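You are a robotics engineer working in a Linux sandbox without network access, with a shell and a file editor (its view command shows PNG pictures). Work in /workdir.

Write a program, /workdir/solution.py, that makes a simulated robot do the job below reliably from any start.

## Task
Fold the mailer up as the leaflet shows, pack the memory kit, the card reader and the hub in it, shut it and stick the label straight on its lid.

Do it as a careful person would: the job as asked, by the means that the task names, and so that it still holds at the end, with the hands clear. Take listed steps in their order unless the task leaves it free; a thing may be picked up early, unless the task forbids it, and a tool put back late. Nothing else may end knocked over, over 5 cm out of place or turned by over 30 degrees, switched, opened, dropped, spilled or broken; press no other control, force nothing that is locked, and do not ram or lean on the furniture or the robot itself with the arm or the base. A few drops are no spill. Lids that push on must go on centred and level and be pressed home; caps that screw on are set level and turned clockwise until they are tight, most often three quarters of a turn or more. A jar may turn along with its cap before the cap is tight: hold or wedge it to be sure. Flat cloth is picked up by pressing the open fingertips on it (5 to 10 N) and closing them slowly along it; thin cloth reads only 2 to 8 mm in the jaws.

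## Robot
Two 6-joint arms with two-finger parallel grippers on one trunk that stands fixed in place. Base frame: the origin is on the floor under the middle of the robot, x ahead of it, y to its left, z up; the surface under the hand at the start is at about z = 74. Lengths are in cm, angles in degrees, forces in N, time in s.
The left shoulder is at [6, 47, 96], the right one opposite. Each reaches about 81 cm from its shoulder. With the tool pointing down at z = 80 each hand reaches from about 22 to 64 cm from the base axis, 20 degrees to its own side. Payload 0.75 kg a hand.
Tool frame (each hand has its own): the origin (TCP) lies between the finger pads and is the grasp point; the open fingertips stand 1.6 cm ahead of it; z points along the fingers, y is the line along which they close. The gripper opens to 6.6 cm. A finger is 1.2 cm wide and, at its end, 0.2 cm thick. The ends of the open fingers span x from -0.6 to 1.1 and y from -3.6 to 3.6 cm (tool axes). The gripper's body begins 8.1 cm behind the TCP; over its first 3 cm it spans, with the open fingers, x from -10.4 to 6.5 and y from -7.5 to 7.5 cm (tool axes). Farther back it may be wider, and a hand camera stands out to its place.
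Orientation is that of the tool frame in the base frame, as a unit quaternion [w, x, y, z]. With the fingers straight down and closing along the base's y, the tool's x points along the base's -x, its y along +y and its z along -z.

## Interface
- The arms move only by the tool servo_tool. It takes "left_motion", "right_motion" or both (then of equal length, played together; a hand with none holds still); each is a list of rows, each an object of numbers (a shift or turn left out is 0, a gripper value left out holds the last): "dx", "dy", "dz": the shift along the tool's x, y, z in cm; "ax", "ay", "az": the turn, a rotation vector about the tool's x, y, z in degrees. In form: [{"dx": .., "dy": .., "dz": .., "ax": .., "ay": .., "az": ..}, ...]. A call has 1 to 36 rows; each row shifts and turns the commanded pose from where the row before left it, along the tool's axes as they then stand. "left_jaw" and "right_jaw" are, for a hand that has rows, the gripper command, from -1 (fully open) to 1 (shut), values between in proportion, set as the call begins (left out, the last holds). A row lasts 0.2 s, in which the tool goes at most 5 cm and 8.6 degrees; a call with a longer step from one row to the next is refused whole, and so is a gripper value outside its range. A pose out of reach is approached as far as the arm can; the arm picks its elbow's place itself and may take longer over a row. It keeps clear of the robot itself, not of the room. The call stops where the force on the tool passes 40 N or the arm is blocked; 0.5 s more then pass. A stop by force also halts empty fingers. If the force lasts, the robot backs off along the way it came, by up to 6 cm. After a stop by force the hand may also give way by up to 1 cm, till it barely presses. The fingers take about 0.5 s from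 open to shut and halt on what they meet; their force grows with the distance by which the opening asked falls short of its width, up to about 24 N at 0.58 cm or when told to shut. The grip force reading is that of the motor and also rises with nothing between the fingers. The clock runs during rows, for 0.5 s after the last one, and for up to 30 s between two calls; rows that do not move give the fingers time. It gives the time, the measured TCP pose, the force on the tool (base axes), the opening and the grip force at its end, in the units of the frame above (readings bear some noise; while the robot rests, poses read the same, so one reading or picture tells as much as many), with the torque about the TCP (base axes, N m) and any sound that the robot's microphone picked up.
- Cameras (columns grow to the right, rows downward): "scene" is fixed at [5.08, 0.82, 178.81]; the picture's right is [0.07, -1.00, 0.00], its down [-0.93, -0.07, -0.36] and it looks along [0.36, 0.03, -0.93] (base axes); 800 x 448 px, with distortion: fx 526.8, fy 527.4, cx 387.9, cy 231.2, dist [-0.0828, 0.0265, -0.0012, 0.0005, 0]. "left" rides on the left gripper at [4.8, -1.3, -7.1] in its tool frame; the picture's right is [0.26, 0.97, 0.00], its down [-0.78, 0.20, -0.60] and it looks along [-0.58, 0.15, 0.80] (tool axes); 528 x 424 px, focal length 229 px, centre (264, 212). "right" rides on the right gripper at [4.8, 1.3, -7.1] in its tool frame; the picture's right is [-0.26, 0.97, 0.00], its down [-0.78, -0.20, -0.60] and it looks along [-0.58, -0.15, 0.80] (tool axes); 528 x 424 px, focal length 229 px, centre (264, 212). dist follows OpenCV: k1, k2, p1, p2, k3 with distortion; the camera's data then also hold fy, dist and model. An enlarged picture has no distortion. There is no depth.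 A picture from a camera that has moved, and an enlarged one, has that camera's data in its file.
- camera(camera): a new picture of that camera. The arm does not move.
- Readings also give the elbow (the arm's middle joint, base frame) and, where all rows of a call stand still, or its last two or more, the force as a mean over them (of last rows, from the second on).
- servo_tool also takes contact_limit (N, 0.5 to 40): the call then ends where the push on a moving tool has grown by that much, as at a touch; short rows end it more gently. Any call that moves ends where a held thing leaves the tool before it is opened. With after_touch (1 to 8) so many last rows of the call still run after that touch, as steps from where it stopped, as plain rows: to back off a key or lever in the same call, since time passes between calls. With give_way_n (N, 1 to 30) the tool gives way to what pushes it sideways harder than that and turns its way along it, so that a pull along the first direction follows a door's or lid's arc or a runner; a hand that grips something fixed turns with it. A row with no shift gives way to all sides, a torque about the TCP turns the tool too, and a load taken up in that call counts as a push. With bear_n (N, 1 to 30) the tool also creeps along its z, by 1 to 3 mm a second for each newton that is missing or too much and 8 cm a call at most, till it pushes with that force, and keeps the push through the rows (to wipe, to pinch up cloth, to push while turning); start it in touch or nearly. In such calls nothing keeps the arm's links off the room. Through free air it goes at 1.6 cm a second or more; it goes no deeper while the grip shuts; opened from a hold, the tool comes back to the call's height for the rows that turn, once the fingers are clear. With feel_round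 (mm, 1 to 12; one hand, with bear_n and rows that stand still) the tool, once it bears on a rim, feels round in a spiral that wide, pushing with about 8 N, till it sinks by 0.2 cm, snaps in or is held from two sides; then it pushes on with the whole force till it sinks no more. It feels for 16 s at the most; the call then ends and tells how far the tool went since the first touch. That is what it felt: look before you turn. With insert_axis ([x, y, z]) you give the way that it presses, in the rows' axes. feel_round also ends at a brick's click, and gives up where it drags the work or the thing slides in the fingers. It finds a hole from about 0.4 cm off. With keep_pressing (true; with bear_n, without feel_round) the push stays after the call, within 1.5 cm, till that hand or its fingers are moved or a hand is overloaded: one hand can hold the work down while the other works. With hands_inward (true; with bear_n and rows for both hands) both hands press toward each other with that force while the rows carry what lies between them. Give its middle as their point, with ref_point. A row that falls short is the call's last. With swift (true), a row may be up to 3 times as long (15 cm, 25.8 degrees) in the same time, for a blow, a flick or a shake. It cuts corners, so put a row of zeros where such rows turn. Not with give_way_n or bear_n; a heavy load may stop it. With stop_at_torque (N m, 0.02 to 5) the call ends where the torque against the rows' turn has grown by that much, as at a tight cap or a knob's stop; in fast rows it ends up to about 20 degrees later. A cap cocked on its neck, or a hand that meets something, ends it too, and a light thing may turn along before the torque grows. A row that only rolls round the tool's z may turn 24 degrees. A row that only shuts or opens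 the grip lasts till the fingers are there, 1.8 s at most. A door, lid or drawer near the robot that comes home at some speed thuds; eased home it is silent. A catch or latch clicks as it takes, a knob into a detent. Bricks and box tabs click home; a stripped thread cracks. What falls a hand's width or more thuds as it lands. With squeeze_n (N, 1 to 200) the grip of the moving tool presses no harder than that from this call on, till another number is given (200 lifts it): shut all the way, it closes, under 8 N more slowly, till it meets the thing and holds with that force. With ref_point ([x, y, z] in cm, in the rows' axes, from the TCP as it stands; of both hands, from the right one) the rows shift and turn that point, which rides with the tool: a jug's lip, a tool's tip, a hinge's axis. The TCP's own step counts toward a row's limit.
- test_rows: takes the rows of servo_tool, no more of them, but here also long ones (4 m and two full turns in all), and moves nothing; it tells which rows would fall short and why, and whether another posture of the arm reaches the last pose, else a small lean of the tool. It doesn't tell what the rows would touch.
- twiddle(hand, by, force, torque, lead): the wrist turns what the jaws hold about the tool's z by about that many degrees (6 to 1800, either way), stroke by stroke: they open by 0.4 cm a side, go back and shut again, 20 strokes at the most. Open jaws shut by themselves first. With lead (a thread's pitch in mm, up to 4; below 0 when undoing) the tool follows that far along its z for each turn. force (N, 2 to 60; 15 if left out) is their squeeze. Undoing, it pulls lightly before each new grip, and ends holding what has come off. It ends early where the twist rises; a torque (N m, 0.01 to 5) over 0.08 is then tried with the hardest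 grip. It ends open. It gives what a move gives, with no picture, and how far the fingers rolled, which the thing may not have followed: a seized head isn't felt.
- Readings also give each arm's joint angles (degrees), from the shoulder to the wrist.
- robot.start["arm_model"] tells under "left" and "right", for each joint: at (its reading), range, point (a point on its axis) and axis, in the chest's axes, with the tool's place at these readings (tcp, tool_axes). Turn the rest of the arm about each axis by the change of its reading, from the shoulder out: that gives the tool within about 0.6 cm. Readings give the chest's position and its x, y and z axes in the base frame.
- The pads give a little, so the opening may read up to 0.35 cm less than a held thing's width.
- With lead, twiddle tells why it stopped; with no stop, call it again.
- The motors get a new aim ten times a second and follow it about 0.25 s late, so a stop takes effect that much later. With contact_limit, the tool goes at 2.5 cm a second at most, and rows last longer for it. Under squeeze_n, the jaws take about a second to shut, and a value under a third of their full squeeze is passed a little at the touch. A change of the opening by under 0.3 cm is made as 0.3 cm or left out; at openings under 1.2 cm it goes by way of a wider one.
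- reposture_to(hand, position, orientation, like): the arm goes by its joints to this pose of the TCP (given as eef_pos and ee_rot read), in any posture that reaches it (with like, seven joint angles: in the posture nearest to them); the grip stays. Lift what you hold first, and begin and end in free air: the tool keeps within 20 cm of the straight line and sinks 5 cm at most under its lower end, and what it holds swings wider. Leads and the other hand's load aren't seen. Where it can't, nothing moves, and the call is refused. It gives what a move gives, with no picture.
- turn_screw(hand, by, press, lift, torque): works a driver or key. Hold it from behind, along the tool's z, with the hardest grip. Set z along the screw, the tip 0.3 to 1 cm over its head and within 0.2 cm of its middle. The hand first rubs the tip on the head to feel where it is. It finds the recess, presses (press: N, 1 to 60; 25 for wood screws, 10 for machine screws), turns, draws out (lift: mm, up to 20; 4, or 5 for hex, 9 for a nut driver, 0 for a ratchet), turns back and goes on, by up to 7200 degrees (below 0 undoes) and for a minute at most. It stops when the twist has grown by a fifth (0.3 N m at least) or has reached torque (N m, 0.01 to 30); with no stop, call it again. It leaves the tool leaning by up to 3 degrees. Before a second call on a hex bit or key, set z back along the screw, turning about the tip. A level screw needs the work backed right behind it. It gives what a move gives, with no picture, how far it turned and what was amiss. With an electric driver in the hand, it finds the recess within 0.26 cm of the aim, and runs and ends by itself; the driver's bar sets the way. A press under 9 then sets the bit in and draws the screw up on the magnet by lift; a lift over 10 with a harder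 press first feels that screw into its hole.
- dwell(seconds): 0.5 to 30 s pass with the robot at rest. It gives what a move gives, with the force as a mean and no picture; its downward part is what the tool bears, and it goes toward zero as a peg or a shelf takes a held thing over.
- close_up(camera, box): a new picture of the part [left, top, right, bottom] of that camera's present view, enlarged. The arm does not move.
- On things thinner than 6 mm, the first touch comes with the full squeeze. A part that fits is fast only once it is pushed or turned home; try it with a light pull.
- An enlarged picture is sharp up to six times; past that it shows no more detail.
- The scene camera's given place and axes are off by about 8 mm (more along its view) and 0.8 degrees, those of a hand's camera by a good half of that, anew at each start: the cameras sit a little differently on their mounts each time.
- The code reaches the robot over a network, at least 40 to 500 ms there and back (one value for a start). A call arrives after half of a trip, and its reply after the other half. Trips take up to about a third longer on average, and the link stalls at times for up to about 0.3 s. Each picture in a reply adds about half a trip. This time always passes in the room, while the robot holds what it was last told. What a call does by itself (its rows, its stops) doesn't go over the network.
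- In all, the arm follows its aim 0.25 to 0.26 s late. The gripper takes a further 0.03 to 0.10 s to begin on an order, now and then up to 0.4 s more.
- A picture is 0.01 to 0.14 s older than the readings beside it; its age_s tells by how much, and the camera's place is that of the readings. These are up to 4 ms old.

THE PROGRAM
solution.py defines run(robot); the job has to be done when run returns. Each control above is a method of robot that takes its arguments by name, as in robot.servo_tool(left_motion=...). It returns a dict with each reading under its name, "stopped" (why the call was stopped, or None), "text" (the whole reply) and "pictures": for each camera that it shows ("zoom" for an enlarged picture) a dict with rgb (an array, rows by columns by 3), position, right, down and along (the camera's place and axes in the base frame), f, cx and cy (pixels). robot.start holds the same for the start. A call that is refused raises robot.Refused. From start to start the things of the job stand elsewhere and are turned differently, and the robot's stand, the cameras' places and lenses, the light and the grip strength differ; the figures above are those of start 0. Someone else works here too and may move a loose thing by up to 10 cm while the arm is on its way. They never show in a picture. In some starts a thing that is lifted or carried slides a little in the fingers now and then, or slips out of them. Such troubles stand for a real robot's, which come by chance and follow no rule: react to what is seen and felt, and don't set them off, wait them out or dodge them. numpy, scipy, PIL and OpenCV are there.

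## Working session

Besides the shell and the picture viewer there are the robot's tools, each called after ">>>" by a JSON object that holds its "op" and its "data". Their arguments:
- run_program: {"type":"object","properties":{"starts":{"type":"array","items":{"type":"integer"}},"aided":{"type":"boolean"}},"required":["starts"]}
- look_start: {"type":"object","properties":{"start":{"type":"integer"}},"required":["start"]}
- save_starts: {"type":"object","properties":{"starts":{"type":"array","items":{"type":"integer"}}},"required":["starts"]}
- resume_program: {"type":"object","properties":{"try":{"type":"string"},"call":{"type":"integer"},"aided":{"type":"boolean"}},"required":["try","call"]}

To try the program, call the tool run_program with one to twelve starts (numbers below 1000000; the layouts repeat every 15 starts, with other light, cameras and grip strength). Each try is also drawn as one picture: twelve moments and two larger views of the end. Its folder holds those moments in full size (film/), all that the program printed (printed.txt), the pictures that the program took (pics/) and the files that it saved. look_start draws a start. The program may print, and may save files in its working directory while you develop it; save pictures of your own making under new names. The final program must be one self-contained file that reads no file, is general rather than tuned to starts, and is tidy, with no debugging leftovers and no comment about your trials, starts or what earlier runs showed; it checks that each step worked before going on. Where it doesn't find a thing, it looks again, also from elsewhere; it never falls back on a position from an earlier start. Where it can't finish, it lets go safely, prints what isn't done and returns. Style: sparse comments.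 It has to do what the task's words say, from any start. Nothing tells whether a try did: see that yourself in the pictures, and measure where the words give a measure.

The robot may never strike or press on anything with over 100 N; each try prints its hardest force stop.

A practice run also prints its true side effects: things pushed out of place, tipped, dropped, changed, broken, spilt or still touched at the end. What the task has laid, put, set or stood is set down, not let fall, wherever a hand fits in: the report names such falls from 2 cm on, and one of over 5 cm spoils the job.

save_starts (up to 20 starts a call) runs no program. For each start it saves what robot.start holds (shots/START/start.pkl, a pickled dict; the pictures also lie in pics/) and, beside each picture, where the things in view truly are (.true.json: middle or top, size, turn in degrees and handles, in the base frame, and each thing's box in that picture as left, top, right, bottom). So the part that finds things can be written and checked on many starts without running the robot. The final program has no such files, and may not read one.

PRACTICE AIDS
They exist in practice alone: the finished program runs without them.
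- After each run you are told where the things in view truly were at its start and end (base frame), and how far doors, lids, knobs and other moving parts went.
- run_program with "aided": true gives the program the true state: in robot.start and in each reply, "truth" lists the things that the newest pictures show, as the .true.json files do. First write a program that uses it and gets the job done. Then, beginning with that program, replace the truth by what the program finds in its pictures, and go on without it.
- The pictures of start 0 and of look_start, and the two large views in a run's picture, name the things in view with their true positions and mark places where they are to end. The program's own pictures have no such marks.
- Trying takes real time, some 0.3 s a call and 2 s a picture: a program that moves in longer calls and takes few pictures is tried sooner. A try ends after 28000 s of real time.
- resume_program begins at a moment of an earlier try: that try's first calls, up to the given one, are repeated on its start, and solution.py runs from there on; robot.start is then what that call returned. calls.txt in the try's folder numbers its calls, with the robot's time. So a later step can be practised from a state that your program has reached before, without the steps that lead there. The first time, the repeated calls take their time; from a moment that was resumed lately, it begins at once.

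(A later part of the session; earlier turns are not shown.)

```bash
cd /workdir/dev; cat fold.py
```

```text
OPEN=6.6
def outward(h,lean=0,tv=0,roll=0): return ori(90-SIDE[h]*(90+roll),SIDE[h]*lean,tv)
def across(h,lean=0,tv=0): return ori(-90,SIDE[h]*lean,tv)
def letter(h): return h[0].upper()
def proud(R,normal,length):
    """How far the last stretch of the shut fingers stands out from their tip along a normal."""
    x,y,z=normal@R; return max(abs(x)*(.6+.3*t)+abs(y)*(.2+.4*t)-z*t for t in(0,length))
def viewpoint(h,kind='side'):
    u,v,z,R={'side':(17,-2,15,outward(h,20)),'front':(11,-6,14,across(h,12)),'end':(19,-6,12,across(h,8)),'rear':(16,12,13,outward(h,20)),'aft':(18,4,14,outward(h,20))}[kind]
    return np.array([SIDE[h]*u,v,z],float),R
LABEL_SPOT=np.array([1,0,6.65]); LABEL_GRIP=np.array([1.6,-3.1,0]); LABEL_TOOL=Rz(-10)@across('right',70)
class Folder(Bot):
    """The folding moves; h is the hand that works and o the one that holds the mailer down."""
    prised=False
    def park(s):
        for h in list(s.held): s.release(h)
        s.tip(left=0,right=0); s.mv(free=True,jaw=dict(left=OPEN,right=OPEN),**{h:viewpoint(h) for h in HANDS})
    def take_views(s,kinds):
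        free=[h for h in HANDS if h not in s.held]; views=[]; s.tip(**dict.fromkeys(free,0))
        for kind in kinds:
            s.mv(free=True,jaw=dict.fromkeys(free,OPEN),**{h:viewpoint(h,kind) for h in free}); views+=[s.hand_view(h) for h in free]
        return views
    def pinch(s,h):
        s.grip(**{h:0}); return s.arm[h].width>.05
    def hold(s,h,p,R,width,force):
        if s.held.get(h)!=p:
            for k in list(s.held): s.release(k)
            s.tip(**{h:0}); s.mv(free=True,jaw={h:width},**{h:[((SIDE[h]*9,-1,14),R),(np.add(p,[0,0,8]),R)]}); s.land(**{h:(p,R)}); s.held[h]=p
        s.press(**{h:(0,0,-force)})
    def unhold(s,h):
        s.held.pop(h,None); s.press(**{h:(0,0,0)}); p,R=s.at(h); s.mv(free=True,**{h:(p+[0,0,3],R)})
    def release(s,h):
        s.unhold(h); p,R=s.at(h); s.mv(free=True,**{h:[((p[0]+SIDE[h]*2,min(p[1],0),11),R),viewpoint(h)]})
    def bear_down(s,h,arc,angle,goal):
        force=14; seen=[]
        for _ in range(24):
            a=angle(*s.at(h,True)); seen.append(a)
            if a>goal or len(seen)>6 and a<seen[-4]+.5: break
            force=np.clip(force+np.clip(30-np.linalg.norm(s.r[h+'_force']),-3,3),10,28); p,R,F=arc(min(a+5,goal+2))
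            if s.mv(rows=4,force={h:np.array(F)*force/np.linalg.norm(F)},**{h:(p,R)}): force-=8
        return a
    def front_wall(s,h,o,push=12):
        sd=SIDE[h]; a0=max(s.st['front'],0); first=a0<3 or a0<12 and not s.prised; s.prised=first; gap=min(6.4*cs(a0)[1],2); u=sd*4.5
        s.hold(o,(-sd*1,5.8,.3),outward(o,38),OPEN,17); H=s.at(o); s.tip(**{h:sd*3.3})
        def arc(a):
            c,n=cs(a); F=np.interp(a,[0,25,60],[push,push*.85,0])*np.interp(a0,[2,8],[1,.6]); N=np.interp(a,[a0,a0+8],[0,4.5])
            edge=on_panel(dict(front=min(a,90)),'front',u,np.interp(a,[25,60],[-11.4,-11.6]),0)-[0,0,np.interp(a,[50,90],[gap+.05,1.2])]
            face=on_panel(dict(front=a),'front',u,np.interp(a,[90,130],[-10.6,-11]),0)
            return edge if a<=90 else face,outward(h,np.interp(a,[30,90],[0,22]),np.interp(a,[0,30],[-7,-2])),(0,F*c+N*n*np.interp(a,[132,145],[1,.6]),-F*n+N*c)
        def holder(a): return (*H,(0,-np.interp(a,[30,60,130],[arc(a0)[2][1]*.7,3,1]),-17))
        p,R,F=arc(a0); s.mv(free=True,jaw={h:OPEN},**{h:((sd*8,-11,10),outward(h,10))})
        s.feel(h,p+[0,-1.6,0],R); s.mv(step=.3,**{h:(p+[0,-.6,0],R)}); s.mv(step=.3,force={h:F,o:holder(0)[2]},**{h:(p,R),o:(None,None)})
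        s.path(steps(a0,30 if first else 135,3),**{h:arc,o:holder})
        if not first:
            reached=s.bear_down(h,arc,lambda p,R:180-np.degrees(np.arcsin(np.clip((p[2]-.3)/5.6,0,1))),145)
            s.path(steps(reached,105,6),**{h:lambda a:(*arc(a)[:2],(0,0,0))})
        p,R=s.at(h); s.mv(free=True,force={h:(0,0,0),o:(0,0,-17)},**{h:[(p+[0,-1.5,2],R),(p+[sd*2,-1.5,5],outward(h,20))],o:(None,None)})
        s.observe('side',**dict(front=6) if first else dict(front=85,earFL=-8,earFR=-8))
    def back_wall(s,h,o):
        s.hold(o,(SIDE[h]*2,-2,.4),outward(o,25,-8),0,16)
        if s.st['lid']+s.st['back']<8:
            s.prise_lid(h,o); s.observe('rear',lid=20,back=2)
        elif s.raise_lid(h,o):
            s.haul_back(h,o); s.park(); s.observe('front','side',back=84,lid=-33,earBL=-38,earBR=-38)
        else: s.observe('rear',lid=45,back=4)
    def lid_tool(s,h,a,lean=0,tv=0): return Rz(-SIDE[h]*np.degrees(np.arctan(.35*max(cs(a)[0],0))))@outward(h,lean,tv)
    def prise_lid(s,h,o,push=10):
        sd=SIDE[h]; s.tip(**{h:-sd*3.3}); s.mv(free=True,jaw={h:OPEN},**{h:((sd*12,18,11),s.lid_tool(h,0,10))})
        def arc(a):
            c,n=cs(a); N=np.interp(a,[0,14],[0,2.5]); back=min(a/2,14)
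            return on_panel(dict(back=back,lid=a-back),'lid',sd*10.2,20.6)-[0,0,.2],s.lid_tool(h,a,0,np.interp(a,[0,30],[8,2])),(-sd*.33*push,-push*c-N*n,-push*n+N*c)
        p,R,F=arc(0); s.feel(h,p+[sd*.5,1.5,0],R); s.mv(step=.3,**{h:(p+[sd*.2,.6,0],R)})
        s.mv(step=.3,force={h:F,o:(sd*2,push*.65,-17)},**{h:(p,R),o:(None,None)}); s.path(steps(0,48,3),**{h:arc})
        s.mv(free=True,step=1.5,force={h:(0,0,0),o:(0,0,-16)},**{h:(s.at(h)[0]+[sd*1,3.5,.5],None),o:(None,None)})
        s.mv(free=True,**{h:(s.at(h)[0]+[sd*4,-1,4],outward(h,20))})
    def raise_lid(s,h,o):
        sd=SIDE[h]; s.tip(**{h:-sd*3.3}); a0=s.st['lid']+s.st['back']; gap=min(9*cs(a0)[1],1.8)
        def arc(a):
            c,n=cs(a); back=s.st['back']+np.interp(a,[a0,a0+20],[0,8]); N=np.interp(a,[a0,a0+15],[0,3]); F=np.interp(a,[0,50],[4,0])
            p=on_panel(dict(back=back,lid=a-back),'lid',sd*np.interp(a,[60,90],[10.4,8.3]),20.8,0)-[0,0,np.interp(a,[45,65,90],[gap,2,4.3])]
            return p,s.lid_tool(h,a,np.interp(a,[25,85],[0,25]),np.interp(a,[0,30],[8,0])),(-sd*.33*(F+N*n),-F*c-N*n,-F*n+N*c)
        p,R,F=arc(a0); s.mv(free=True,jaw={h:OPEN},**{h:(p+[sd*3,1.3,8],s.lid_tool(h,a0,15))})
        s.land(**{h:(p+[sd*.4,1.3,0],R)}); s.mv(step=.4,force={h:F,o:(0,2,-16)},**{h:(p,R),o:(None,None)})
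        s.path(steps(a0,90,3),**{h:arc}); p,R=s.at(h); s.tip(**{h:0})
        for w in(5,3.5,2,0): s.mv(jaw={h:w},**{h:(p+[0,-w/2-.15,0],R)})
        if s.pinch(h): return True
        s.grip(**{h:3}); s.mv(free=True,force={h:(0,0,0)},**{h:(p+[sd*9,0,6],R)})
    def haul_back(s,h,o):
        sd=SIDE[h]
        def at(a,lid): return on_panel(dict(back=a,lid=lid-a),'lid',sd*8.3,16.6),outward(h,25,90-lid)
        def arc(a):
            c,n=cs(a); k=np.interp(a,[120,132],[0,1])
            return *at(a,np.interp(a,[10,55,105,120,135,150],[90,90,64,62,85,105])),(1-k)*np.interp(a,[8,20],[0,5])*np.array([0,-n,c])+k*np.array([0,0,-10])
        s.path(steps(s.st['back']+8,122,4),**{h:arc})
        s.held.pop(o); s.press(**{o:(0,0,0)}); p,R=s.at(o); s.mv(free=True,**{o:[(p+[-sd*1,0,2],R),(p+[-sd*18,0,8],R)]})
        s.path(steps(122,140,3),**{h:arc})
        s.bear_down(h,arc,lambda p,R:180-np.degrees(np.arcsin(np.clip((p[2]-.15-4.73*np.hypot(R[0,1],R[1,1]))/6.46,0,1))),160)
        s.mv(step=1,force={h:(0,0,-12)},**{h:[at(166,lid) for lid in(100,90,80)]})
        s.path(steps(166,95,5),**{h:lambda a:(*at(a,np.interp(a,[95,130,166],[58,62,80])),(0,0,np.interp(a,[130,166],[0,-12])))})
        s.grip(**{h:4}); p,R=s.at(h); s.mv(free=True,**{h:(p+R@[5,0,-8],R)})
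    def fold_ear(s,h,o,wall,top=168):
        sd=SIDE[h]; name='ear'+letter(wall)+letter(h); vs=1 if wall=='back' else -1; e0=s.st[name]; s.hold(o,(-sd*1.9,-1,.3),across(o),OPEN,20); s.tip(**{h:0})
        def arc(e,off=0,load=1):
            R,t=panel_frames({**s.st,name:e})[name]
            return R@[sd*12.7,vs*np.interp(e,[10,55],[7.9 if wall=='back' else 6.4,7.9]),-.2-off]+t,Rz(-sd*vs*np.interp(e,[60,172],[0,24]))@outward(h,45),R[:,2]*load*np.interp(e,[e0,e0+20],[0,2.5])
        p,R,_=arc(e0,1.6)
        s.mv(free=True,jaw={h:0},**{h:[((sd*18,p[1]*.5,11),R),(p+[sd*5.5,0,5.5],R),(p+[sd*2,0,2],R),(p,R)]})
        s.mv(step=.5,**{h:arc(e0)[:2]}); H=s.at(o); s.path(steps(e0,top,5),**{h:arc,o:lambda e:(*H,arc(e)[2]*[-1,-1,0]+[0,0,-20])}); s.press(**{o:(0,0,-20)})
        s.path(steps(top,80,8),**{h:lambda e:arc(e,.3,0)}); s.mv(free=True,**{h:(s.at(h)[0]+[sd*5,0,6],None)})
        s.observe('aft' if wall=='front' else 'side','end',**{name:88,wall:s.st[wall]-6})
    def square_walls(s,h,o):
        """Takes the back and the front ear by the top and swings their walls upright again."""
        sd=SIDE[h]; R=across(h,14,-10); s.hold(o,(-sd*3,-1.3,.3),across(o,0,-9),2,20); s.tip(**{h:0})
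        for wall,vs in(('back',1),('front',-1)):
            ear='ear'+letter(wall)+letter(h); a0=min(s.st[wall],84); p=on_panel(s.st,ear,sd*11.7,vs*10)
            def arc(a): return on_panel({wall:a,ear:90},ear,sd*11.7,vs*10),R,ramp(a,a0,a0+6)*np.array([0,-vs*3.5,-2])
            s.mv(free=True,jaw={h:3.3},**{h:(p+[sd*2,0,7],R)}); s.land(**{h:(p,R)}); s.mv(rows=3,jaw={h:1.4},**{h:arc(a0)[:2]})
            s.grip(**{h:0}); s.path(steps(a0,99,2.5),**{h:arc}); s.mv(force={h:(0,0,0)},**{h:arc(93)[:2]})
            s.grip(**{h:2.6}); s.mv(free=True,**{h:(s.at(h)[0]+[sd*1.3,0,5],R)})
        s.observe('aft',front=84,back=87)
    def tuck_ears(s,h):
        sd=SIDE[h]; R=outward(h,45); s.tip(**{h:0}); s.mv(free=True,jaw={h:4},**{h:[((sd*15,0,9),R),((sd*12,0,2.7),R)]})
        s.mv(step=.6,force={h:(-sd*3,0,0)},**{h:((sd*7.2,0,2.7),R)}); s.mv(step=.6,force={h:(0,0,0)},**{h:((sd*11,0,2.7),R)})
        s.mv(free=True,**{h:((sd*15,0,9),R)})
    def side_wall(s,h,o):
        n=letter(h)
        if s.st['outer'+n]>22: return s.roll_side(h,o)
        s.hold(o,(SIDE[o]*3,-1,.3),across(o,5,-10),2.5,17)
        if s.st['inner'+n]>6:
            s.raise_side(h,o); s.observe('end',**{'outer'+n:34,'top'+n:-3,'inner'+n:s.st['inner'+n]+4})
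        else:
            if h=='right': s.tuck_ears(h)
            s.prise_side(h,o); s.observe('end',**{'inner'+n:13})
    def prise_side(s,h,o,push=8):
        sd=SIDE[h]; n='inner'+letter(h); s.tip(**{h:-sd*3.3}); s.mv(free=True,jaw={h:OPEN},**{h:((sd*22,0,10),across(h))})
        def arc(a):
            c,k=cs(a); N=np.interp(a,[0,12],[0,3.3]); F=np.interp(a,[0,35,60],[push,push,push*.6])
            return on_panel({n:a},n,sd*22.3,0)-[0,0,np.interp(a,[0,60],[.2,.4])],across(h,np.interp(a,[0,14],[7,0])),(-sd*(F*c+N*k),0,-F*k+N*c)
        p,R,F=arc(0); s.feel(h,p+[sd*1.4,0,0],R); s.mv(step=.3,**{h:(p+[sd*.4,0,0],R)}); s.mv(step=.3,force={h:F,o:(sd*5,0,-17)},**{h:(p,R),o:(None,None)})
        a=45; s.path(steps(0,a,3),**{h:arc})
        while a<64 and s.at(h,True)[0][2]<4.3: s.path(steps(a,a+3,1.5),**{h:arc}); a+=3
        s.mv(free=True,step=1.5,force={h:(0,0,0),o:(0,0,-17)},**{h:(s.at(h)[0]+[sd*3,0,1.5],across(h,10)),o:(None,None)})
    def raise_side(s,h,o):
        sd=SIDE[h]; n=letter(h); s.tip(**{h:-sd*3.3}); c0=s.st['inner'+n]; c1=10+c0/.56; gap=min(6.2*cs(c0)[1]-.1,1.8)
        def arc(a):
            g={'outer'+n:max(a,0),'top'+n:np.interp(a,[-10,14,40],[0,10,6]),'inner'+n:np.interp(a,[-10,14,40],[c0,c1,c1-5])}; t=sum(g.values())
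            edge=on_panel(g,'inner'+n,sd*22.7,0,0)-[0,0,gap]; face=on_panel(g,'inner'+n,sd*(22.7-gap),0,0)
            return edge if t<90 else face,across(h,np.interp(t,[60,100],[8,15])),np.interp(a,[-10,10,30,70],[0,1,.7,.5])*np.array([-sd*4,0,1.5])
        p,R,_=arc(-10); s.mv(free=True,jaw={h:OPEN},**{h:(p+[sd*1.3,0,8],R)}); s.land(**{h:(p+[sd*1.3,0,0],R)}); s.mv(step=.5,**{h:(p,R)})
        s.path(steps(-10,70,2.5),**{h:arc})
        s.path(steps(70,35,6),**{h:lambda a:(arc(a)[0]+[sd*(70-a)/12,0,0],arc(a)[1],(0,0,0))}); s.mv(free=True,**{h:(s.at(h)[0]+[sd*2,0,5],None)})
    def raise_tent(s,h,a0,width):
        """Pushes up a side wall whose inner wall is already bent over, and closes the fingers to either side of its ridge."""
        sd=SIDE[h]; n='outer'+letter(h); s.tip(**{h:-sd*3.3})
        def arc(a): return on_panel({n:a},n,sd*14.7,0,0),across(h,np.interp(a,[60,90],[45,35]),np.interp(a,[60,90],[0,-6])),(-sd*2*ramp(a,a0,a0+15),0,0)
        p,R,_=arc(a0-15); s.mv(free=True,jaw={h:OPEN},**{h:[(p+[sd*4,0,7],R),(p+[sd*2,0,2],R)]}); s.mv(step=.7,**{h:(p,R)}); s.path(steps(a0-15,90,4),**{h:arc})
        for w in steps(OPEN,width,1.2): s.tip(**{h:-sd*w/2}); s.mv(jaw={h:w},**{h:arc(90)[:2]})
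    def roll_side(s,h,o):
        """Rolls the inner wall over the ears, pinches it to the outer wall and presses the ridge till both tabs click."""
        sd=SIDE[h]; n=letter(h); a0=s.st['outer'+n]; tented=s.st['top'+n]+s.st['inner'+n]>60
        c0=min(s.st['inner'+n],30); c1=min(10+c0/.56,48); t0=min(a0,55)+c0; t1=96+c0+(c1-c0)*.35; t2=104+c1; t3=178+c1
        def shape(t):
            a=np.interp(t,[t0,t1],[t0-c0,91]); b=np.interp(t,[t0,t1,t2,t3],[0,5,13,87]); lean=np.interp(t,[185,225,250,270],[35,15,3,5])
            d=np.interp(t,[120,150],[1.7,1.3]) if t<180 else np.interp(t,[252,270],[1.25/cs(min(t,252)-180)[0],4.7])
            F,c=panel_frames({'outer'+n:a,'top'+n:b,'inner'+n:t-a-b})['inner'+n]; p=F@[sd*(16.5+d),0,0]+c; edge=F@[sd*22.7,0,0]+c
            if t<80: p[2]=max(p[2],edge[2]-3.3); p[0]=edge[0]-sd*(edge[2]-p[2])*.2
            N=np.interp(t,[t0,t1,t2,t2+15],[0,3,24/(d+.5),21/(d+.5)]); T=np.interp(t,[t1,t2,200,230],[0,.25,.25,.5])*N
            return p,across(h,lean,np.interp(t,[150,205],[0,-10])),F@[sd*T,0,N]*[np.interp(t,[180,195],[1,0]),1,1],(9.48-sd*p[0])/cs(lean)[0]
        if s.st['outer'+letter(o)]<80: s.hold(o,(-sd*4.3,-.6,.3),across(o,18,-11),0,20)
        else:
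            if o in s.held: s.release(o)
            s.seat(o,15,8.3)
        s.clicks=0; T=[181,200,220,235,244,252,261,270]
        if tented: s.raise_tent(h,a0,shape(T[0])[3])
        else:
            p,R,_,_=shape(t0); off=np.array([sd*2,0,3*max(-cs(t0)[0],0)]); s.tip(**{h:sd*1.8}); T.insert(0,t2+12)
            s.mv(free=True,jaw={h:3.6},**{h:[(p+off+[sd*.5,0,6],R),(p+off,R)]}); s.mv(step=.5,**{h:(p,R)}); s.path(steps(t0,T[0],3),**{h:shape})
        for start,end in zip(T,T[1:]):
            w=shape(end)[3]; s.tip(**{h:sd*w/2}); s.path(steps(start,end,3),jaw={h:w},**{h:shape})
        s.grip(**{h:0}); s.tip(**{h:0}); p=s.at(h)[0]; pinched=s.arm[h].width<2.3
        for lift,push in((.4,10),(.4,14)) if pinched else ():
            s.mv(force={h:(0,0,0)},**{h:(p+[0,0,lift],across(h,8+10*lift,-10))})
            s.mv(force={h:(0,0,-push)},**{h:(p+[0,0,-.4],across(h,0,-10))})
            if s.clicks>1: break
        s.mv(force={h:(0,0,0)},**{h:(s.at(h,True)[0],None)}); s.grip(**{h:3.6}); s.mv(free=True,**{h:(s.at(h)[0]+[0,1.2,7],None)})
        if pinched and s.clicks<2: s.seat(h,20,8.3); s.unhold(h)
        s.tabs[h]+=s.clicks; s.unhold(o); s.mv(free=True,**{o:(s.at(o)[0]+[0,0,6],None)}); s.park()
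        s.observe('front','side',front=88,back=86,**{'outer'+n:90,'top'+n:88,'inner'+n:92,'earF'+n:90,'earB'+n:90})
        if s.st['outer'+n]<75: s.tabs[h]=0
    def seat(s,h,force=18,u=8.4,v=0,width=5):
        """Presses two fingertips on the ridge of a side wall."""
        sd=SIDE[h]; R=outward(h,55); s.tip(**{h:0}); p=np.array([sd*u,v,7.05])
        s.mv(free=True,jaw={h:width},**{h:(p+[0,0,4],R)}); s.land(**{h:(p,R)}); s.press(**{h:(0,0,-force)})
    def fold_wing(s,h,o):
        sd=SIDE[h]; n='wing'+letter(h); L0=s.st['lid']; w0=np.clip(s.st[n],0,90); s.tip(**{h:0})
        def arc(w,off=0,load=1):
            W=[14,50,90,130,175]; k=ramp(w,w0-10,w0+14); tool=Rz(-sd*np.interp(w,W,[0,0,5,15,20]))@outward(h,np.interp(w,W,[55,48,42,38,32]))
            R,t=panel_frames({**s.st,n:max(w,w0),'lid':L0+k*np.interp(w,W,[24,22,10,-11,-25] if w0<20 else [20,16,5,-13,-25])})[n]
            return R@[sd*np.interp(w,W,[12.6,12.5,12.3,12.3,12.6]),17.2,-proud(tool,R[:,2],1.4)-off]+t,tool,R[:,2]*load*k*3.5
        p,R,_=arc(w0-10,1.5); s.mv(free=True,jaw={h:0},**{h:[((sd*20,0,14),R),(p+[sd*7,0,1],R),(p,R)]})
        s.hold(o,(sd*2.5,-.5,.3),outward(o,18,-6),1.5,20); s.mv(step=.5,**{h:arc(w0-10)[:2]}); s.path(steps(w0-10,115,4),**{h:arc})
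        top=115 if np.linalg.norm(s.lag(h))>1.5 else 170; s.path(steps(114,top,4),**{h:arc})
        s.path(steps(top,80,8),**{h:lambda w:arc(w,.5,0)}); s.mv(free=True,**{h:(s.at(h)[0]+[sd*7,-2,2],None)})
        s.unhold(o); s.mv(free=True,**{o:(s.at(o)[0]+[0,-2,7],None)}); s.park(); s.observe('front','side',lid=-38,**{n:94})
    def fold_flap(s,h,o):
        sd=SIDE[h]; L0=s.st['lid']+s.st['back']-90
        def at(L,tilt): return on_panel(dict(back=90,lid=L),'flap',-sd*1,22.6,.35),outward(h,np.interp(tilt,[20,50],[12,5]),-tilt)
        def arc(k,load=1): return *at(L0+k*(-62-L0),20+k*39),np.array([0,3,-3*k])*load
        s.seat(o,19); p,R=at(L0,20); s.tip(**{h:sd*3.3})
        s.mv(free=True,jaw={h:OPEN},**{h:[((sd*12,0,20),R),(p-R[:,2]*7+[0,-.5,0],R)]}); s.mv(step=1,**{h:(p+[0,-.5,0],R)})
        for w in(5.2,3.8,2.4,1.2,0): s.tip(**{h:sd*w/2}); s.mv(jaw={h:w},force={h:(0,3,0)},**{h:(p,R)})
        s.grip(**{h:0}); s.path(steps(0,1,.06),**{h:arc}); s.path(steps(1,.25,.1),**{h:lambda k:arc(k,0)})
        s.grip(**{h:3.3}); p,R=s.at(h); s.mv(free=True,**{h:(p-R[:,2]*9,R)}); s.unhold(o); s.park(); s.observe('side',lid=-39,flap=67)
    def shut(s,h,o):
        """One finger brings the lid over while the other bends the flap in; the holder leaves before the lid reaches it."""
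        sd=SIDE[h]; L0=min(s.st['lid']+s.st['back']-90,30); f0=min(s.st['flap'],72); s.tip(**{h:-sd*3.3}); bias=np.zeros(3)
        def arc(t):
            L=np.interp(t,[L0,38,50,70,110],[L0,38,44,49,89]); f=np.interp(t,[-40,0,50,70,79,110],[f0,f0+6,f0+6,112,110,90]); g=dict(back=90,lid=L,flap=f)
            c,n=cs(f); d=np.sqrt(6.6**2-(5*n)**2)-5*c; d=np.interp(t,[38,50],[-1.2,d]) if t<=79 else np.interp(t,[79,90,110],[d,5.9,4.6])
            A=on_panel(g,'lid' if d>0 else 'flap',0,22.25-d+.1*np.sign(d),0); front=max(on_panel(g,'flap',0,27.1,0)[2],7.5)
            tilt=np.degrees(np.arcsin(np.clip((front-A[2])/6.6,-1,1))); tilt=np.interp(t,[-40,0,30,46,50],[-15,0,8,8,tilt]) if t<=79 else np.interp(t,[79,110],[tilt,3])
            return A+bias,outward(h,np.interp(t,[20,45],[18,10]),tilt),(0,np.interp(t,[-40,0,38,50,70,110],[0,-2,0,0,2,0]),np.interp(t,[-40,0,38,79,110],[0,-1,-2,-3,-8]))
        s.seat(o,19,8.4,-2,4.2); p,R,_=arc(L0); H=s.at(o); holder={o:lambda t:(*H,(sd*1,-.7*arc(t)[2][1],-19))}
        s.mv(free=True,jaw={h:OPEN},**{h:[((sd*12,0,20),R),(p-R[:,2]*8+[0,1,0],R)]}); s.mv(step=1,**{h:(p+[0,1,0],R)}); s.mv(step=.5,**{h:(p,R)})
        T=[L0]+[t for t in(0,22,38,44,50,57,64,70,76,82,110) if t>L0]
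        for t0,t1 in zip(T,T[1:]):
            if t0==82: s.press(**{o:(0,0,0)}); s.mv(free=True,**{o:(H[0]+[-sd*6,0,1],None)}); holder={}
            if s.path(steps(t0,t1,4 if t1<=38 else 1.5),**{h:arc},**holder): break
            bias[:]=np.clip(bias-.6*(s.lag(h)+bias),-1,1)
        s.press(left=(0,0,0),right=(0,0,0)); s.mv(free=True,**{k:(s.at(k)[0]+[SIDE[k]*2,0,7],None) for k in HANDS}); s.park(); s.observe('front','side',lid=91,flap=88)
    def item_path(s,h,o):
        """The way in over the side wall, ahead of the lid's wing."""
        s.mv(step=1.5,**{h:[(p,outward(h)) for p in((SIDE[h]*18,-4,9),(0,-3.3,9),(0,.2,9))]})
    def lay_label(s,h,o,p=LABEL_SPOT+LABEL_GRIP,R=LABEL_TOOL):
        """Rolls the label down from its free end, pins it with the other hand, draws the fingers out and rubs it on."""
        s.tip(left=0,right=0); Q=outward(o,25); c=LABEL_SPOT
        s.mv(step=.5,**{h:(p+[-.4,0,2.6],R)}); s.mv(step=.2,**{h:[(p+[-.3,0,1.6],R),(p+[0,0,.6],R)]})
        s.mv(free=True,jaw={o:3},**{o:(c+[-2,1.5,5],Q)}); s.land(**{o:(c+[-2,1.5,0],Q)}); s.press(**{o:(0,0,-8)})
        s.carrying=False; p=p+[0,0,1.1]; s.mv(rows=5,jaw={h:1.3},**{h:(p,R)}); s.mv(step=.4,**{h:(p-R[:,2]*6,R)})
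        s.mv(free=True,**{h:[(p+[8,0,5],R),((18,-2,16),across(h,30))]})
        for u,w in((0,2),(0,6.4),(2.2,6.4),(2.2,2),(-2.2,6.4),(-2.2,2)):
            s.mv(step=1,force={o:(0,0,0)},**{o:(s.at(o)[0]+[0,0,1.5],None)}); s.mv(rows=3,jaw={o:w},**{o:(c+[u,0,1.5],Q)})
            s.mv(step=.4,force={o:(0,0,-8)},**{o:(c+[u,0,0],Q)}); s.press(**{o:(0,0,-8)})
        s.unhold(o); s.park()
```

```bash
cd /workdir/dev; cat job.py ex.py
```

```text
BASE=dict(x=0,y=0,yaw=0)
LABEL_HEIGHT=7.5
FEEDER=np.array([(x,y,z) for x in(-6.5,6.5) for y in(-4.5,10.5) for z in(0,8)])
TRAY_VIEWS=(42,26),(32,38),(46,44)
BY={'left':HANDS,'right':HANDS[::-1]}
def shown(fit,share=.5): return fit['hits']>30 and fit['share']>share
def nearest_turn(yaw,to): return to+(yaw-to+90)%180-90
class Job(Folder):
    def __init__(s,robot):
        super().__init__(robot); s.tray=s.label=None; s.packed=[]; s.labelled=False; s.tried=[]; s.finished=set()
    def clear_view(s):
        s.tip(left=0,right=0); s.frame(dict(x=34,y=4,yaw=-90))
        s.mv(free=True,jaw=dict(left=OPEN,right=OPEN),**{h:((SIDE[h]*30,-3,27),outward(h,15,0,45)) for h in HANDS}); s.frame()
    def find_blank(s):
        for _ in range(3):
            s.clear_view(); scene=s.scene_view(sd=(.8,.8)); st=MAILER.search([scene],dict(x=37,y=3,yaw=-90),22,60)
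            st,fit=MAILER.fit([scene],st,dict(x=5,y=5,yaw=10),(10,6,4,3))
            if shown(fit,.3): return st
        raise Stuck('the mailer is not to be seen')
    def calibrate(s):
        """Both hands look at the flat blank from all round; that gives its place and the errors of their joints and cameras."""
        st=s.find_blank(); centre=np.array([st['x'],st['y'],TABLE])+Rz(st['yaw'])@[0,7,0]; before=s.scene_view(centre,48,(.8,.8))
        s.frame(dict(x=35,y=st['y']*.6,yaw=-90)); views={h:[] for h in HANDS}; fingers={}
        for u,v,z,lean,tv,roll in((16,-2,20,5,0,0),(15,-4,14,10,-15,60),(14,-2,11,30,-15,95),(13,4,10.5,30,0,10),(15,9,13,25,10,-45),(17,9,16,5,-5,-70),(17,2,10.5,-5,0,-15),(16,-2,14,20,-10,35)):
            s.mv(free=True,**{h:((SIDE[h]*u,v,z),outward(h,lean,tv,roll)) for h in HANDS})
            for h in HANDS: views[h].append(s.hand_view(h))
        after=s.scene_view(centre,48,(.8,.8))
        for v in(before,after): _,fit=MAILER.fit([v],st,{},(12,8,5,3))
        if not shown(fit,.2) or np.abs(before.project(centre)-after.project(centre)).max()>4: return False
        for h,a in s.arm.items():
            grey=np.percentile([v.im[...,1] for v in views[h]],75,axis=0).astype(np.float32)
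            a.fix[6:12],fingers[h]=fit_mount(views[h][0],grey,a.eye,a.width)
        x=np.r_[st['x'],st['y'],st['yaw'],s.arm['left'].fix,s.arm['right'].fix]; x0=np.r_[x[:3],np.zeros(30)]
        sd=np.r_[3,3,3,np.tile(np.r_[.7,.7,.7,3,3,3,MOUNT_SD,.3,.3,.3],2)]
        def residual(x):
            out=[(x-x0)/sd]+[2*fingers[h](x[9+15*k:15+15*k]) for k,h in enumerate(HANDS)]; G=Rz(x[2])
            for k,v,p,px,n,noise in edges:
                c,R,_=s.arm[HANDS[k]].camera(v.q,x[3+15*k:18+15*k]); out.append(((v.pixel((p@G.T+[x[0],x[1],TABLE]-c)@R)-px)*n).sum(1)/noise/2)
            return np.concatenate(out)
        for wide in(True,False,False):
            edges=[]
            for k,h in enumerate(HANDS):
                for v in views[h]:
                    v.pos0,v.R0,v.pivot=s.arm[h].camera(v.q); v.fix[:]=0; v.sd=np.repeat((4,2) if wide else (1,.5),3)
                    _,fit=MAILER.fit([v],st,{},(40,30,24,16,10,6,4,3) if wide else (16,10,6,4,3))
                    if shown(fit,.35) and fit['rms']<1.3: edges.append((k,v,*fit['found'][0][1:]))
            x=least_squares(residual,x,loss='soft_l1',x_scale=sd,max_nfev=15).x; st=dict(zip(('x','y','yaw'),x))
            for k,h in enumerate(HANDS): s.arm[h].fix=x[3+15*k:18+15*k].copy()
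        if min(sum(e[0]==k for e in edges) for k in(0,1))<5: return False
        for a in s.arm.values(): a.chain=a.corrected(a.fix)
        MAILER.fit([before],st,{},(30,20,12,8,5,3)); s.scene_fix=before.fix; s.st.update(st); s.frame()
        return True
    def overlook(s,h,spots):
        s.tip(**{h:0}); s.frame(BASE); views=[]
        for x,y in spots:
            s.mv(free=True,jaw={h:OPEN},**{h:((x,y,26),ori(180,12))}); views.append(s.hand_view(h,(.5,.2)))
        s.frame(); return views
    def locate(s,slab,views,z,*area):
        pose,score=slab.locate(views,z,*area)
        pose,fit=slab.fit(views,pose,dict(x=1,y=1,yaw=5),(10,6,4,3))
        return pose if score>.3 and fit['share']>.15 else None
    def find_item(s,name):
        for spots in(TRAY_VIEWS,[(32,56),(32,22),(44,16)],[(34,6),(50,56)]):
            pose=s.locate(ITEMS[name],s.overlook('left',spots),TABLE+.3,(20,70),(-15,68),True)
            if pose: return pose
        raise Stuck(f'the {name} is not to be seen')
    def find_label(s):
        for spot in((30,-32),(38,-40),(36,-22)):
            views=s.overlook('right',[spot]); views.append(s.scene_view(sd=(.3,.2)))
            pose=s.locate(LABEL,views,TABLE+LABEL_HEIGHT,(24,58),(-52,-14))
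            if pose: return {**pose,'yaw':nearest_turn(pose['yaw'],-90)}
        raise Stuck('the label is not to be seen')
    def survey(s):
        views=s.overlook('left',TRAY_VIEWS); s.items={n:s.locate(slab,views,TABLE+.4,(22,68),(10,68),True) for n,slab in ITEMS.items()}
        s.items={n:pose or s.find_item(n) for n,pose in s.items.items()}; s.label=s.find_label()
        x,y=np.median([(p['x'],p['y']) for p in s.items.values()],axis=0)
        s.tray=TRAY.fit(views,dict(x=x,y=y,z=TABLE,yaw=s.items['card reader']['yaw']),dict(x=1,y=1,yaw=3),(16,10,6,4))[0]
        s.park()
    def obstacles(s):
        x,y=Rz(s.label['yaw'])[:2,1]*4.2
        return [(s.tray,TRAY.half,2),({**s.label,'x':s.label['x']+x,'y':s.label['y']+y},(6,5.9),LABEL_HEIGHT)]
    def card_margin(s,card,xy,yaw): return np.min([box_distance(placed(card,xy,yaw),b) for b in s.obstacles()],0)
    def observe(s,*kinds,**expected):
        views=s.take_views(kinds); views.append(s.scene_view(s.c+s.G@[0,5,3],44))
        for v in views: v.fill(v.hidden,FEEDER@Rz(s.label['yaw']).T+[s.label['x'],s.label['y'],TABLE])
        s.st=s.estimate(views,expected); s.frame()
    def estimate(s,views,expected): return match_folds(views,s.st,expected)
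    def drag(s,route):
        """Slides the flat blank under two fingertips."""
        spot={h:min([(sd*12.5,0,.3),(sd*6.5,8.6,.3),(sd*6.5,-8.6,.3)],key=lambda p:max(abs((s.c+s.G@p)[0]-36.5),9)) for h,sd in SIDE.items()}; s.tip(left=0,right=0)
        def touch(st,z=0): return {h:(Rz(st['yaw'])@spot[h]+[st['x'],st['y'],z],Rz(-90)@outward(h,30,4)) for h in HANDS}
        s.frame(BASE); s.mv(free=True,jaw=dict(left=0,right=0),**touch(s.st,8)); s.land(**touch(s.st)); s.press(left=(0,0,-7),right=(0,0,-7))
        for goal in route:
            d={h:touch(goal)[h][0]-s.at(h)[0] for h in HANDS}
            s.mv(step=.8,force={h:3*d[h]/max(np.linalg.norm(d[h]),1)+[0,0,-7] for h in HANDS},**touch(goal))
        s.press(left=(0,0,0),right=(0,0,0)); s.mv(step=1.5,**touch(route[-1],3))
    def carry(s,route):
        """Slides the mailer by its front wall."""
        h,o=BY['left' if s.st['y']+route[-1]['y']>0 else 'right']; R=outward(h,15); p=on_panel(s.st,'front',SIDE[h]*3.5,-10.3); s.tip(**{h:0})
        s.mv(free=True,jaw={h:4.5},**{h:(p+[0,-1,9],R)}); s.land(**{h:(p,R)})
        if s.pinch(h):
            p=on_panel(dict(front=87),'front',SIDE[h]*3.5,-10.3)
            for goal in route: s.frame(goal); s.mv(step=1,**{h:(p,R),o:viewpoint(o)})
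        s.grip(**{h:3.5}); s.mv(free=True,**{h:(p+[0,0,8],R)})
    def route(s,goal):
        """The straight way to the goal, or one with a corner where that keeps the mailer off the tray and the feeder."""
        card=card_points(s.st); a,b=(np.array([p['x'],p['y']]) for p in(s.st,goal)); vias=np.vstack([(a+b)/2,PLACES]); yaws=[s.st['yaw'],(s.st['yaw']+goal['yaw'])/2,goal['yaw']]
        clear=np.min([s.card_margin(card,p+(vias-p)*t,yaw+(yaws[1]-yaw)*t) for p,yaw in((a,yaws[0]),(b,yaws[2])) for t in(.33,.67,1)],0)
        x,y=vias[np.argmax(np.minimum(clear,.5)-.05*(np.linalg.norm(vias-a,axis=1)+np.linalg.norm(vias-b,axis=1)))]
        return [dict(x=x,y=y,yaw=yaws[1]),goal]
    def plan(s):
        """For each step and place of the mailer, what it costs to do that step there and the later ones after it."""
        st=dict.fromkeys(HINGES,0.); later=np.zeros((len(TURNS),len(PLACES))); s.ways={}; s.costs={}
        for step in STEPS: s.ways[step.name]=[Rehearsal(st,step,hands) for hands in step.hands]; st=s.ways[step.name][0].st
        for step in reversed(STEPS):
            cost=later+[penalty(np.max([w.margin(s,PLACES,yaw) for w in s.ways[step.name]],0),yaw) for yaw in TURNS]
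            s.costs[step.name]=cost,later; later=np.minimum(cost,cost.min()+MOVE_COST)
    def position(s,step):
        """Moves the mailer if the step needs that, and tells which hand is to work and which to hold."""
        cost,later=s.costs[step.name]
        for attempt in range(4):
            xy=np.array([[s.st['x'],s.st['y']]]); yaw=s.st['yaw']; far=np.linalg.norm(PLACES-xy,axis=1); turn=np.abs(TURNS-yaw)
            margin,hands=max((w.margin(s,xy,yaw)[0],w.hands) for w in s.ways[step.name])
            if attempt==3 or penalty(margin,yaw)+later[turn.argmin(),far.argmin()]<cost.min()+MOVE_COST*(1+attempt**2): return hands
            i,j=np.unravel_index(np.argmin(cost+.005*far),cost.shape); goal=dict(x=PLACES[j,0],y=PLACES[j,1],yaw=TURNS[i])
            s.park(); standing=s.st['front']>50
            (s.carry if standing else s.drag)(s.route(goal))
            s.st.update(goal); s.frame(); s.observe('side',**dict(front=86) if standing else {})
    def sight_item(s,name,h):
        """Brings the open hand over the item, looking at it on the way down; returns the hand's orientation."""
        slab=ITEMS[name]; R=ori(0)
        for _ in range(4):
            pose={**s.items[name],'yaw':nearest_turn(s.items[name]['yaw'],150)}
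            for back,height in((6,14),(2,5.5)):
                s.frame(pose); s.mv(free=True,jaw={h:OPEN},**{h:((back,0,height),R)}); view=s.hand_view(h,(.1,.05))
                pose,fit=slab.fit([view],pose,dict(x=1.5,y=1.5,yaw=6,z=.15),(20,12,8,5,3))
                if not shown(fit,.35): break
            else:
                s.items[name]=pose; s.frame(pose); return R
            s.items[name]=s.find_item(name)
        raise Stuck(f'the {name} does not stay in sight')
    def pick(s,name,h):
        s.tip(**{h:0}); R=s.sight_item(name,h); p=np.array([0,0,s.items[name]['z']-TABLE+.4]); width=2*ITEMS[name].half[1]
        s.mv(step=1,free=True,**{h:(p+[0,0,2],R)}); s.mv(step=.4,**{h:(p,R)})
        if s.lag(h)[2]<.6: s.mv(rows=8,jaw={h:0},kw=dict(squeeze_n=10),**{h:(p,R)})
        s.carrying=-.7<s.arm[h].width-width<.3
        if not s.carrying: s.grip(**{h:OPEN})
        s.mv(step=1,**{h:(p+[0,0,4],R)}); return s.holds(name,h)
    def holds(s,name,h):
        s.carrying=s.carrying and s.arm[h].width>2*ITEMS[name].half[1]-1; return s.carrying
    def in_hand(s,name,h):
        """Where the middle of the held item's foot lies from the fingertips; small differences from the grasp are noise."""
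        p,R=s.at(h,True); c=s.c+s.G@p; x=s.G@R[:,0]; pose=dict(x=c[0],y=c[1],z=c[2]-.4,yaw=np.degrees(np.arctan2(x[1],x[0])))
        pose,fit=ITEMS[name].fit([s.hand_view(h,(.1,.05))],pose,dict(x=1,y=1,z=.2,yaw=2,pitch=4),(20,12,8,5,3))
        slid=s.G.T@([pose[k] for k in'xyz']-c)+[0,0,.4]
        return slid*shown(fit,.3)*ramp(np.abs(slid),.4,1.2)-[0,0,.4]
    def set_down(s,h,p,R):
        s.mv(step=.4,**{h:(p+[0,0,.4],R)})
        for z in(0,-.3,-.6,-.9):
            s.mv(step=.15,force={h:(0,0,-2)},**{h:(p+[0,0,z],R)})
            if s.lag(h)[2]>.15: break
        p=s.at(h,True)[0]; s.mv(force={h:(0,0,0)},**{h:(p,R)}); s.carrying=False
        s.mv(rows=5,jaw={h:min(s.arm[h].width+1.2,OPEN)},kw=dict(squeeze_n=200),**{h:(p,R)}); s.mv(step=1,**{h:((*p[:2],9),R)})
    def lower_in(s,name,h,spot):
        """Lowers the held item to just over its spot in the box; where it meets something, it is lifted and sighted anew."""
        R=outward(h)
        for _ in range(3):
            p=spot-s.in_hand(name,h); above=(*p[:2],9),R; s.mv(step=1.5,**{h:[above,(p+[0,0,1],R)]})
            if not s.holds(name,h): return
            if s.lag(h)[2]<.8: return s.set_down(h,p,R)
            s.mv(step=1.5,**{h:above})
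        s.put_back(h); raise Stuck(f'the {name} does not go into the box')
    def put_back(s,h):
        R=outward(h); s.mv(step=1.5,**{h:[((0,-3.3,9),R),((SIDE[h]*20,-4,9),R)]}); s.set_down(h,np.array([SIDE[h]*20,-4,.4]),R)
    def pack(s,h,o,name):
        spot=np.array([.35,0,.3+1.6*len(s.packed)]); R=outward(h); s.park()
        if s.pick(name,h):
            s.frame(); s.mv(step=2,**{h:((SIDE[h]*22,-4,6),R)})
            if s.holds(name,h): s.item_path(h,o)
            if s.holds(name,h): s.lower_in(name,h,spot)
        s.carrying=False; s.frame(); p=s.at(h)[0]
        s.mv(free=True,kw=dict(squeeze_n=200),**{h:[((*p[:2],11),None),((min(p[0],-2),-3,13),R)]})
        s.items[name]=pose=s.look_in_box(name,h,spot[2]) or s.find_item(name)
        if box_distance(np.array([[pose['x'],pose['y'],0]]),(s.st,(7,4),7))<0: s.packed.append(name)
        s.observe('side')
    def look_in_box(s,name,h,z):
        x,y=s.c[:2]; views=[]
        for p,R in((-2,-1,13),outward(h,-5)),((-6,-2,13),outward(h,15)):
            s.mv(free=True,jaw={h:OPEN},**{h:(p,R)}); views.append(s.hand_view(h))
            if pose:=s.locate(ITEMS[name],views,TABLE+z,(x-4,x+4),(y-5,y+5)): return pose
    def pick_label(s,h):
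        s.label=s.find_label(); s.frame(s.label); s.tip(**{h:0}); R=LABEL_TOOL; p=LABEL_GRIP+[0,0,LABEL_HEIGHT]; back=R[:,2]*[1,1,0]
        s.mv(free=True,jaw={h:2.6},**{h:[((0,-3,20),across(h,20)),(p-back*3+[0,0,8],R),(p-back*4.5+[0,-1,0],R)]})
        s.mv(step=.5,**{h:(p,R)}); s.grip(**{h:1.3}); s.grip(**{h:0}); s.carrying=True
        s.mv(step=.4,**{h:[(p+[0,v,z],R) for v,z in((0,1),(.5,3),(1,5),(1,8))]}); s.frame()
    def sight_label(s,views,height,pitch):
        """The label's place over the lid and its turn from straight, if it shows there."""
        c=s.c+s.G@(LABEL_SPOT+[0,0,height]); guess=dict(x=c[0],y=c[1],z=c[2],yaw=s.st['yaw'],pitch=pitch)
        pose,fit=LABEL.fit(views,guess,dict(x=1,y=1,z=.5,yaw=6,pitch=8,roll=5),(30,20,12,8,5,3))
        if shown(fit,.4): return s.G.T@([pose[k] for k in'xyz']-s.c),pose['yaw']-s.st['yaw']
    def stick_label(s,h,o):
        s.pick_label(h); p=LABEL_SPOT+LABEL_GRIP; R=LABEL_TOOL
        s.mv(free=True,step=2,**{h:(p+[0,0,5.5],R),o:((-2,0,17),outward(o,15))})
        centre,turn=s.sight_label([s.hand_view(o)],4.8,-25) or (LABEL_SPOT,0)
        s.lay_label(h,o,LABEL_SPOT+Rz(-turn)@((p-centre)*[1,1,0]),Rz(-turn)@R)
        s.observe('side'); s.labelled=bool(s.sight_label(s.take_views(['front','side']),0,0))
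    def work(s):
        if not any(s.calibrate() for _ in range(3)): raise Stuck('the hands do not see the mailer well enough')
        s.survey(); s.plan(); s.observe('side')
        s.carry_on()
    def undone(s):
        """The steps still to do, with those that have come undone."""
        s.finished={k.name for k in STEPS if (k.kept if k.name in s.finished else k.done)(s) and k.name in s.tried}
        return [k for k in STEPS if k.name not in s.finished]
    def carry_on(s):
        while todo:=s.undone():
            step=todo[0]; s.tried.append(step.name)
            if s.tried.count(step.name)>step.tries: raise Stuck(f'{step.name} did not work')
            step.move(s,*s.position(step))
        s.park()
import glob,sys,traceback
ORACLE=False; RESUME=None; UNTIL=None; WATCH=(); MORE=None; EVERY=6; ZOOM=None
_lf=open('log.txt','w'); _df=open('data.pkl','wb')
def log(*a): print(*a,file=_lf); _lf.flush()
def dump(*a): pickle.dump(a,_df); _df.flush()
SHORT={'front wall':'front','back wall':'back','lid':'lid','tuck flap':'flap'}
for _s,_n in(('left','L'),('right','R')):
    SHORT.update({_s+' outer wall':'outer'+_n,_s+' wall top':'top'+_n,_s+' inner wall':'inner'+_n,_s+' front ear':'earF'+_n,_s+' back ear':'earB'+_n,_s+' lid wing':'wing'+_n})
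def caller(skip=('play','mv','path','press','grip','land','f','hand_view','scene_view','fit','take_views','unhold')):
    f=sys._getframe(1)
    while f.f_code.co_name in skip or f.f_code.co_name[0]=='<': f=f.f_back
    return f.f_code.co_name
class Proxy:
    def __init__(s,robot): s.robot=robot; s.start=robot.start; s.n=0; s.truth=[]; s.Refused=robot.Refused; s.ang=dict.fromkeys(HINGES,0.); s.seen=set(); s.things={}
    def __getattr__(s,name):
        def f(**k):
            r=getattr(s.robot,name)(**k); s.n+=1
            if r.get('pictures'):
                s.truth=r.get('truth') or []; new={SHORT[t['name'][7:]]:t['now'] for t in s.truth if 'now' in t and t['name'][7:] in SHORT}; s.ang.update(new); s.seen|=set(new)
                s.things.update({t['name']:t for t in s.truth if 'now' not in t}); s.seen|={t['name'] for t in s.truth}
            if name=='servo_tool' or 'heard' in r['text']:
                extra=[re.sub(r'\(the readings are from.*','',l) for l in r['text'].split('\n') if not re.match(r'(time|left_|right_|chest|left joints|right joints|truth|stops so far)',l)]
                if extra: log('  !!',s.n,caller(),' '.join(extra)[:170])
            return r
        return f
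def fmt(d): return ' '.join('%s=%.*f'%(k,1 if k in('x','y','z','yaw') else 0,v) for k,v in d.items())
def brief(t): return t and (*t['centre'],t['yaw'],t['tilt'])
_fit=Shape.fit
def _slab_fit(s,views,st,*a):
    out=_fit(s,views,st,*a); name={id(v):k for k,v in{**ITEMS,'label':LABEL,'order tray':TRAY}.items()}[id(s)]
    log('   fit',caller(('_slab_fit',)),name,fmt(out[0]),'%d %.2f'%(out[1]['hits'],out[1]['share']),'true',brief(JOB.robot.things.get(name)))
    dump('slab',name,caller(('_slab_fit',)),[v.n for v in views],st,JOB.robot.things.get(name)); return out
Slab.fit=_slab_fit
class Dev(Job):
    last={}
    def keep(s,v):
        v.n=s.robot.n; dump('view',v.n,caller(('keep','hand_view','scene_view')),{**v.pic,'rgb':cv2.imencode('.png',v.pic['rgb'])[1]},v.pos0,v.R0,v.pivot,v.fix.copy(),v.sd,getattr(v,'q',None)); return v
    def hand_view(s,h,*a,**k): v=Job.hand_view(s,h,*a,**k); v.hand=h; v.pic['cam']=h; return s.keep(v)
    def scene_view(s,*a,**k): return s.keep(Job.scene_view(s,*a,**k))
    def observe(s,*kinds,**expected): s.robot.seen=set(); s.why=caller(('observe',)); Job.observe(s,*kinds,**expected)
    def estimate(s,views,expected):
        P=s.robot; st=Job.estimate(s,views,expected); m=P.things.get('mailer')
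        if not m: log(' ',s.why,fmt({k:v for k,v in st.items() if k in expected or k not in HINGES})); dump('obs',s.why,[v.n for v in views],dict(s.st),expected,None,None); return st
        for n in expected:
            c=s.c+s.G@on_panel(st,n,*np.mean(PANELS[n][3],0))
            if n not in P.seen and n[:3]!='top': Job.scene_view(s,c,9)
            for h in HANDS:
                if n not in P.seen and n[:3]!='top' and h not in s.held:
                    v=[v for v in views if getattr(v,'hand',0)==h][-1]; x,y=v.project(c)
                    if 0<x<528 and 0<y<424: x=int(np.clip(x,45,483)); y=int(np.clip(y,36,388)); P.close_up(camera=h,box=[x-45,y-36,x+45,y+36])
        if 'mailer' not in P.seen: Job.scene_view(s,s.c,14)
        m=P.things['mailer']; true={**P.ang,'x':m['centre'][0],'y':m['centre'][1],'yaw':m['yaw']}
        dump('obs',s.why,[v.n for v in views],dict(s.st),expected,true,set(P.seen))
        log(' ',s.why,'t%d'%s.r['time'],brief(m),'d(%.1f %.1f %.1f)'%tuple(st[k]-true[k] for k in('x','y','yaw')),
            *[('%s=%.0f%s'%(k,true[k],'(%.0f)'%st[k] if abs(st[k]-true[k])>3 else '') if k in P.seen else '%s=(%.0f)'%(k,st[k])) for k in HINGES if k in expected or abs(true[k]-s.last.get(k,0))>3 or k in P.seen and abs(st[k]-true[k])>8 or abs(st[k]-s.st[k])>10])
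        s.last=true
        if ORACLE:
            st.update({k:true[k] for k in HINGES if k in P.seen})
            if max(abs(st['x']-true['x']),abs(st['y']-true['y']),abs(st['yaw']-true['yaw'])/4)>.6: st.update({k:true[k] for k in('x','y','yaw')})
        return st
    def calibrate(s):
        ok=Job.calibrate(s); log('calibrate',ok,fmt({k:s.st[k] for k in('x','y','yaw')}),brief(s.robot.things.get('mailer')),s.scene_fix); dump('cal',{h:a.fix for h,a in s.arm.items()}); return ok
    def bear_down(s,*a): r=Job.bear_down(s,*a); log('   bear %.0f'%r); return r
    def seat(s,h,*a,**k): log('   seat',h,'other width %.2f'%s.arm[BY[h][1]].width,'lag',s.lag(BY[h][1])); return Job.seat(s,h,*a,**k)
    def grip(s,**j):
        r=Job.grip(s,**j)
        for h,w in j.items():
            if w==0: log('   grip',caller(('grip','pinch')),'%.2f'%s.arm[h].width,s.lag(h).round(1))
        return r
    def feel(s,h,p,R):
        z=s.arm[h].fix[14]; Job.feel(s,h,p,R); log('   feel %s %.2f'%(h,z-s.arm[h].fix[14]))
    def route(s,goal): r=Job.route(s,goal); log('   move',fmt(r[0]),'>',fmt(goal)); return r
    def position(s,step):
        i=STEPS.index(step)
        if UNTIL is not None and i>=UNTIL: raise Stuck('until')
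        s.count=getattr(s,'count',0)+1
        if MORE and s.count>s.first+(MORE(s) if callable(MORE) else MORE): raise Stuck('more')
        s.save('%d'%s.count); log('== %d [%d] %s call %d t%d'%(s.count,i,step.name,s.robot.n,s.r['time']))
        return Job.position(s,step)
    def save(s,tag):
        d={k:v for k,v in s.__dict__.items() if k not in('robot','arm','r','ways','costs')}; d['tried']=s.tried[:-1]
        arms={h:{k:(v.__dict__ if isinstance(v,Chain) else v) for k,v in a.__dict__.items()} for h,a in s.arm.items()}
        dump('state',tag,d,arms,{k:getattr(s.robot,k) for k in('n','ang','things')},{k:v for k,v in s.r.items() if k!='pictures'},0)
    def peek(s,tag,h=None,size=30):
        s.robot.seen=set(); P=s.robot; c,size=ZOOM(s,tag) if ZOOM else ([0,2,4],size); Job.hand_view(s,h) if h else Job.scene_view(s,s.c+s.G@c,size)
        log('    .',tag,brief(P.things.get('mailer')),*['%s=%.0f'%(k,P.ang[k]) for k in HINGES if abs(P.ang[k]-s.last.get(k,0))>2],'|',*[h[0]+str(s.at(h,True)[0].round(1))+str(s.lag(h).round(1)) for h in HANDS]); s.last=dict(P.ang)
    def path(s,A,jaw=None,**fn):
        who=caller(('path',))
        if who not in WATCH: return Job.path(s,A,jaw,**fn)
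        for part in np.array_split(A,max(1,len(A)//EVERY)):
            stop=Job.path(s,part,jaw,**fn); s.peek('%s %.0f'%(who,part[-1]))
            if stop: return stop
def records(path):
    f=open(path,'rb')
    while True:
        try: yield pickle.load(f)
        except EOFError: return
def begin(robot):
    global JOB
    robot=Proxy(robot)
    if not RESUME: JOB=Dev(robot); return JOB
    S=robot.start; far=lambda x:abs(x[5]['time']-S['time'])/20+sum(np.abs(np.subtract(x[5][h+'_joint angles'],S[h+'_joint angles'])).sum() for h in HANDS)
    x=min(({0:n,**dict(enumerate(x[1:],1))} for n in RESUME for x in records(glob.glob('/workdir/runs/%s*/data.pkl'%n)[0]) if x[0]=='state'),key=far); log('resume',x[0],x[1],'%.1f'%far(x))
    _,_,d,arms,p,r,i=x.values()
    JOB=j=Dev.__new__(Dev); j.__dict__=d; robot.__dict__.update(p); j.robot=robot; j.r=r; j.arm={}; j.count=j.first=d.get('count',1)-1
    for h,a in arms.items():
        j.arm[h]=A=Arm.__new__(Arm); A.__dict__=a
        for k in('model','chain'): c=Chain.__new__(Chain); c.__dict__=a[k]; a[k]=c
    return j
def run(robot):
    j=begin(robot)
    try:
        if RESUME: j.plan(); j.carry_on()
        else: j.work()
        log('DONE t%d'%j.r['time'])
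    except Stuck as e: log('STUCK',e)
    except Exception: log('ERROR',traceback.format_exc())
```

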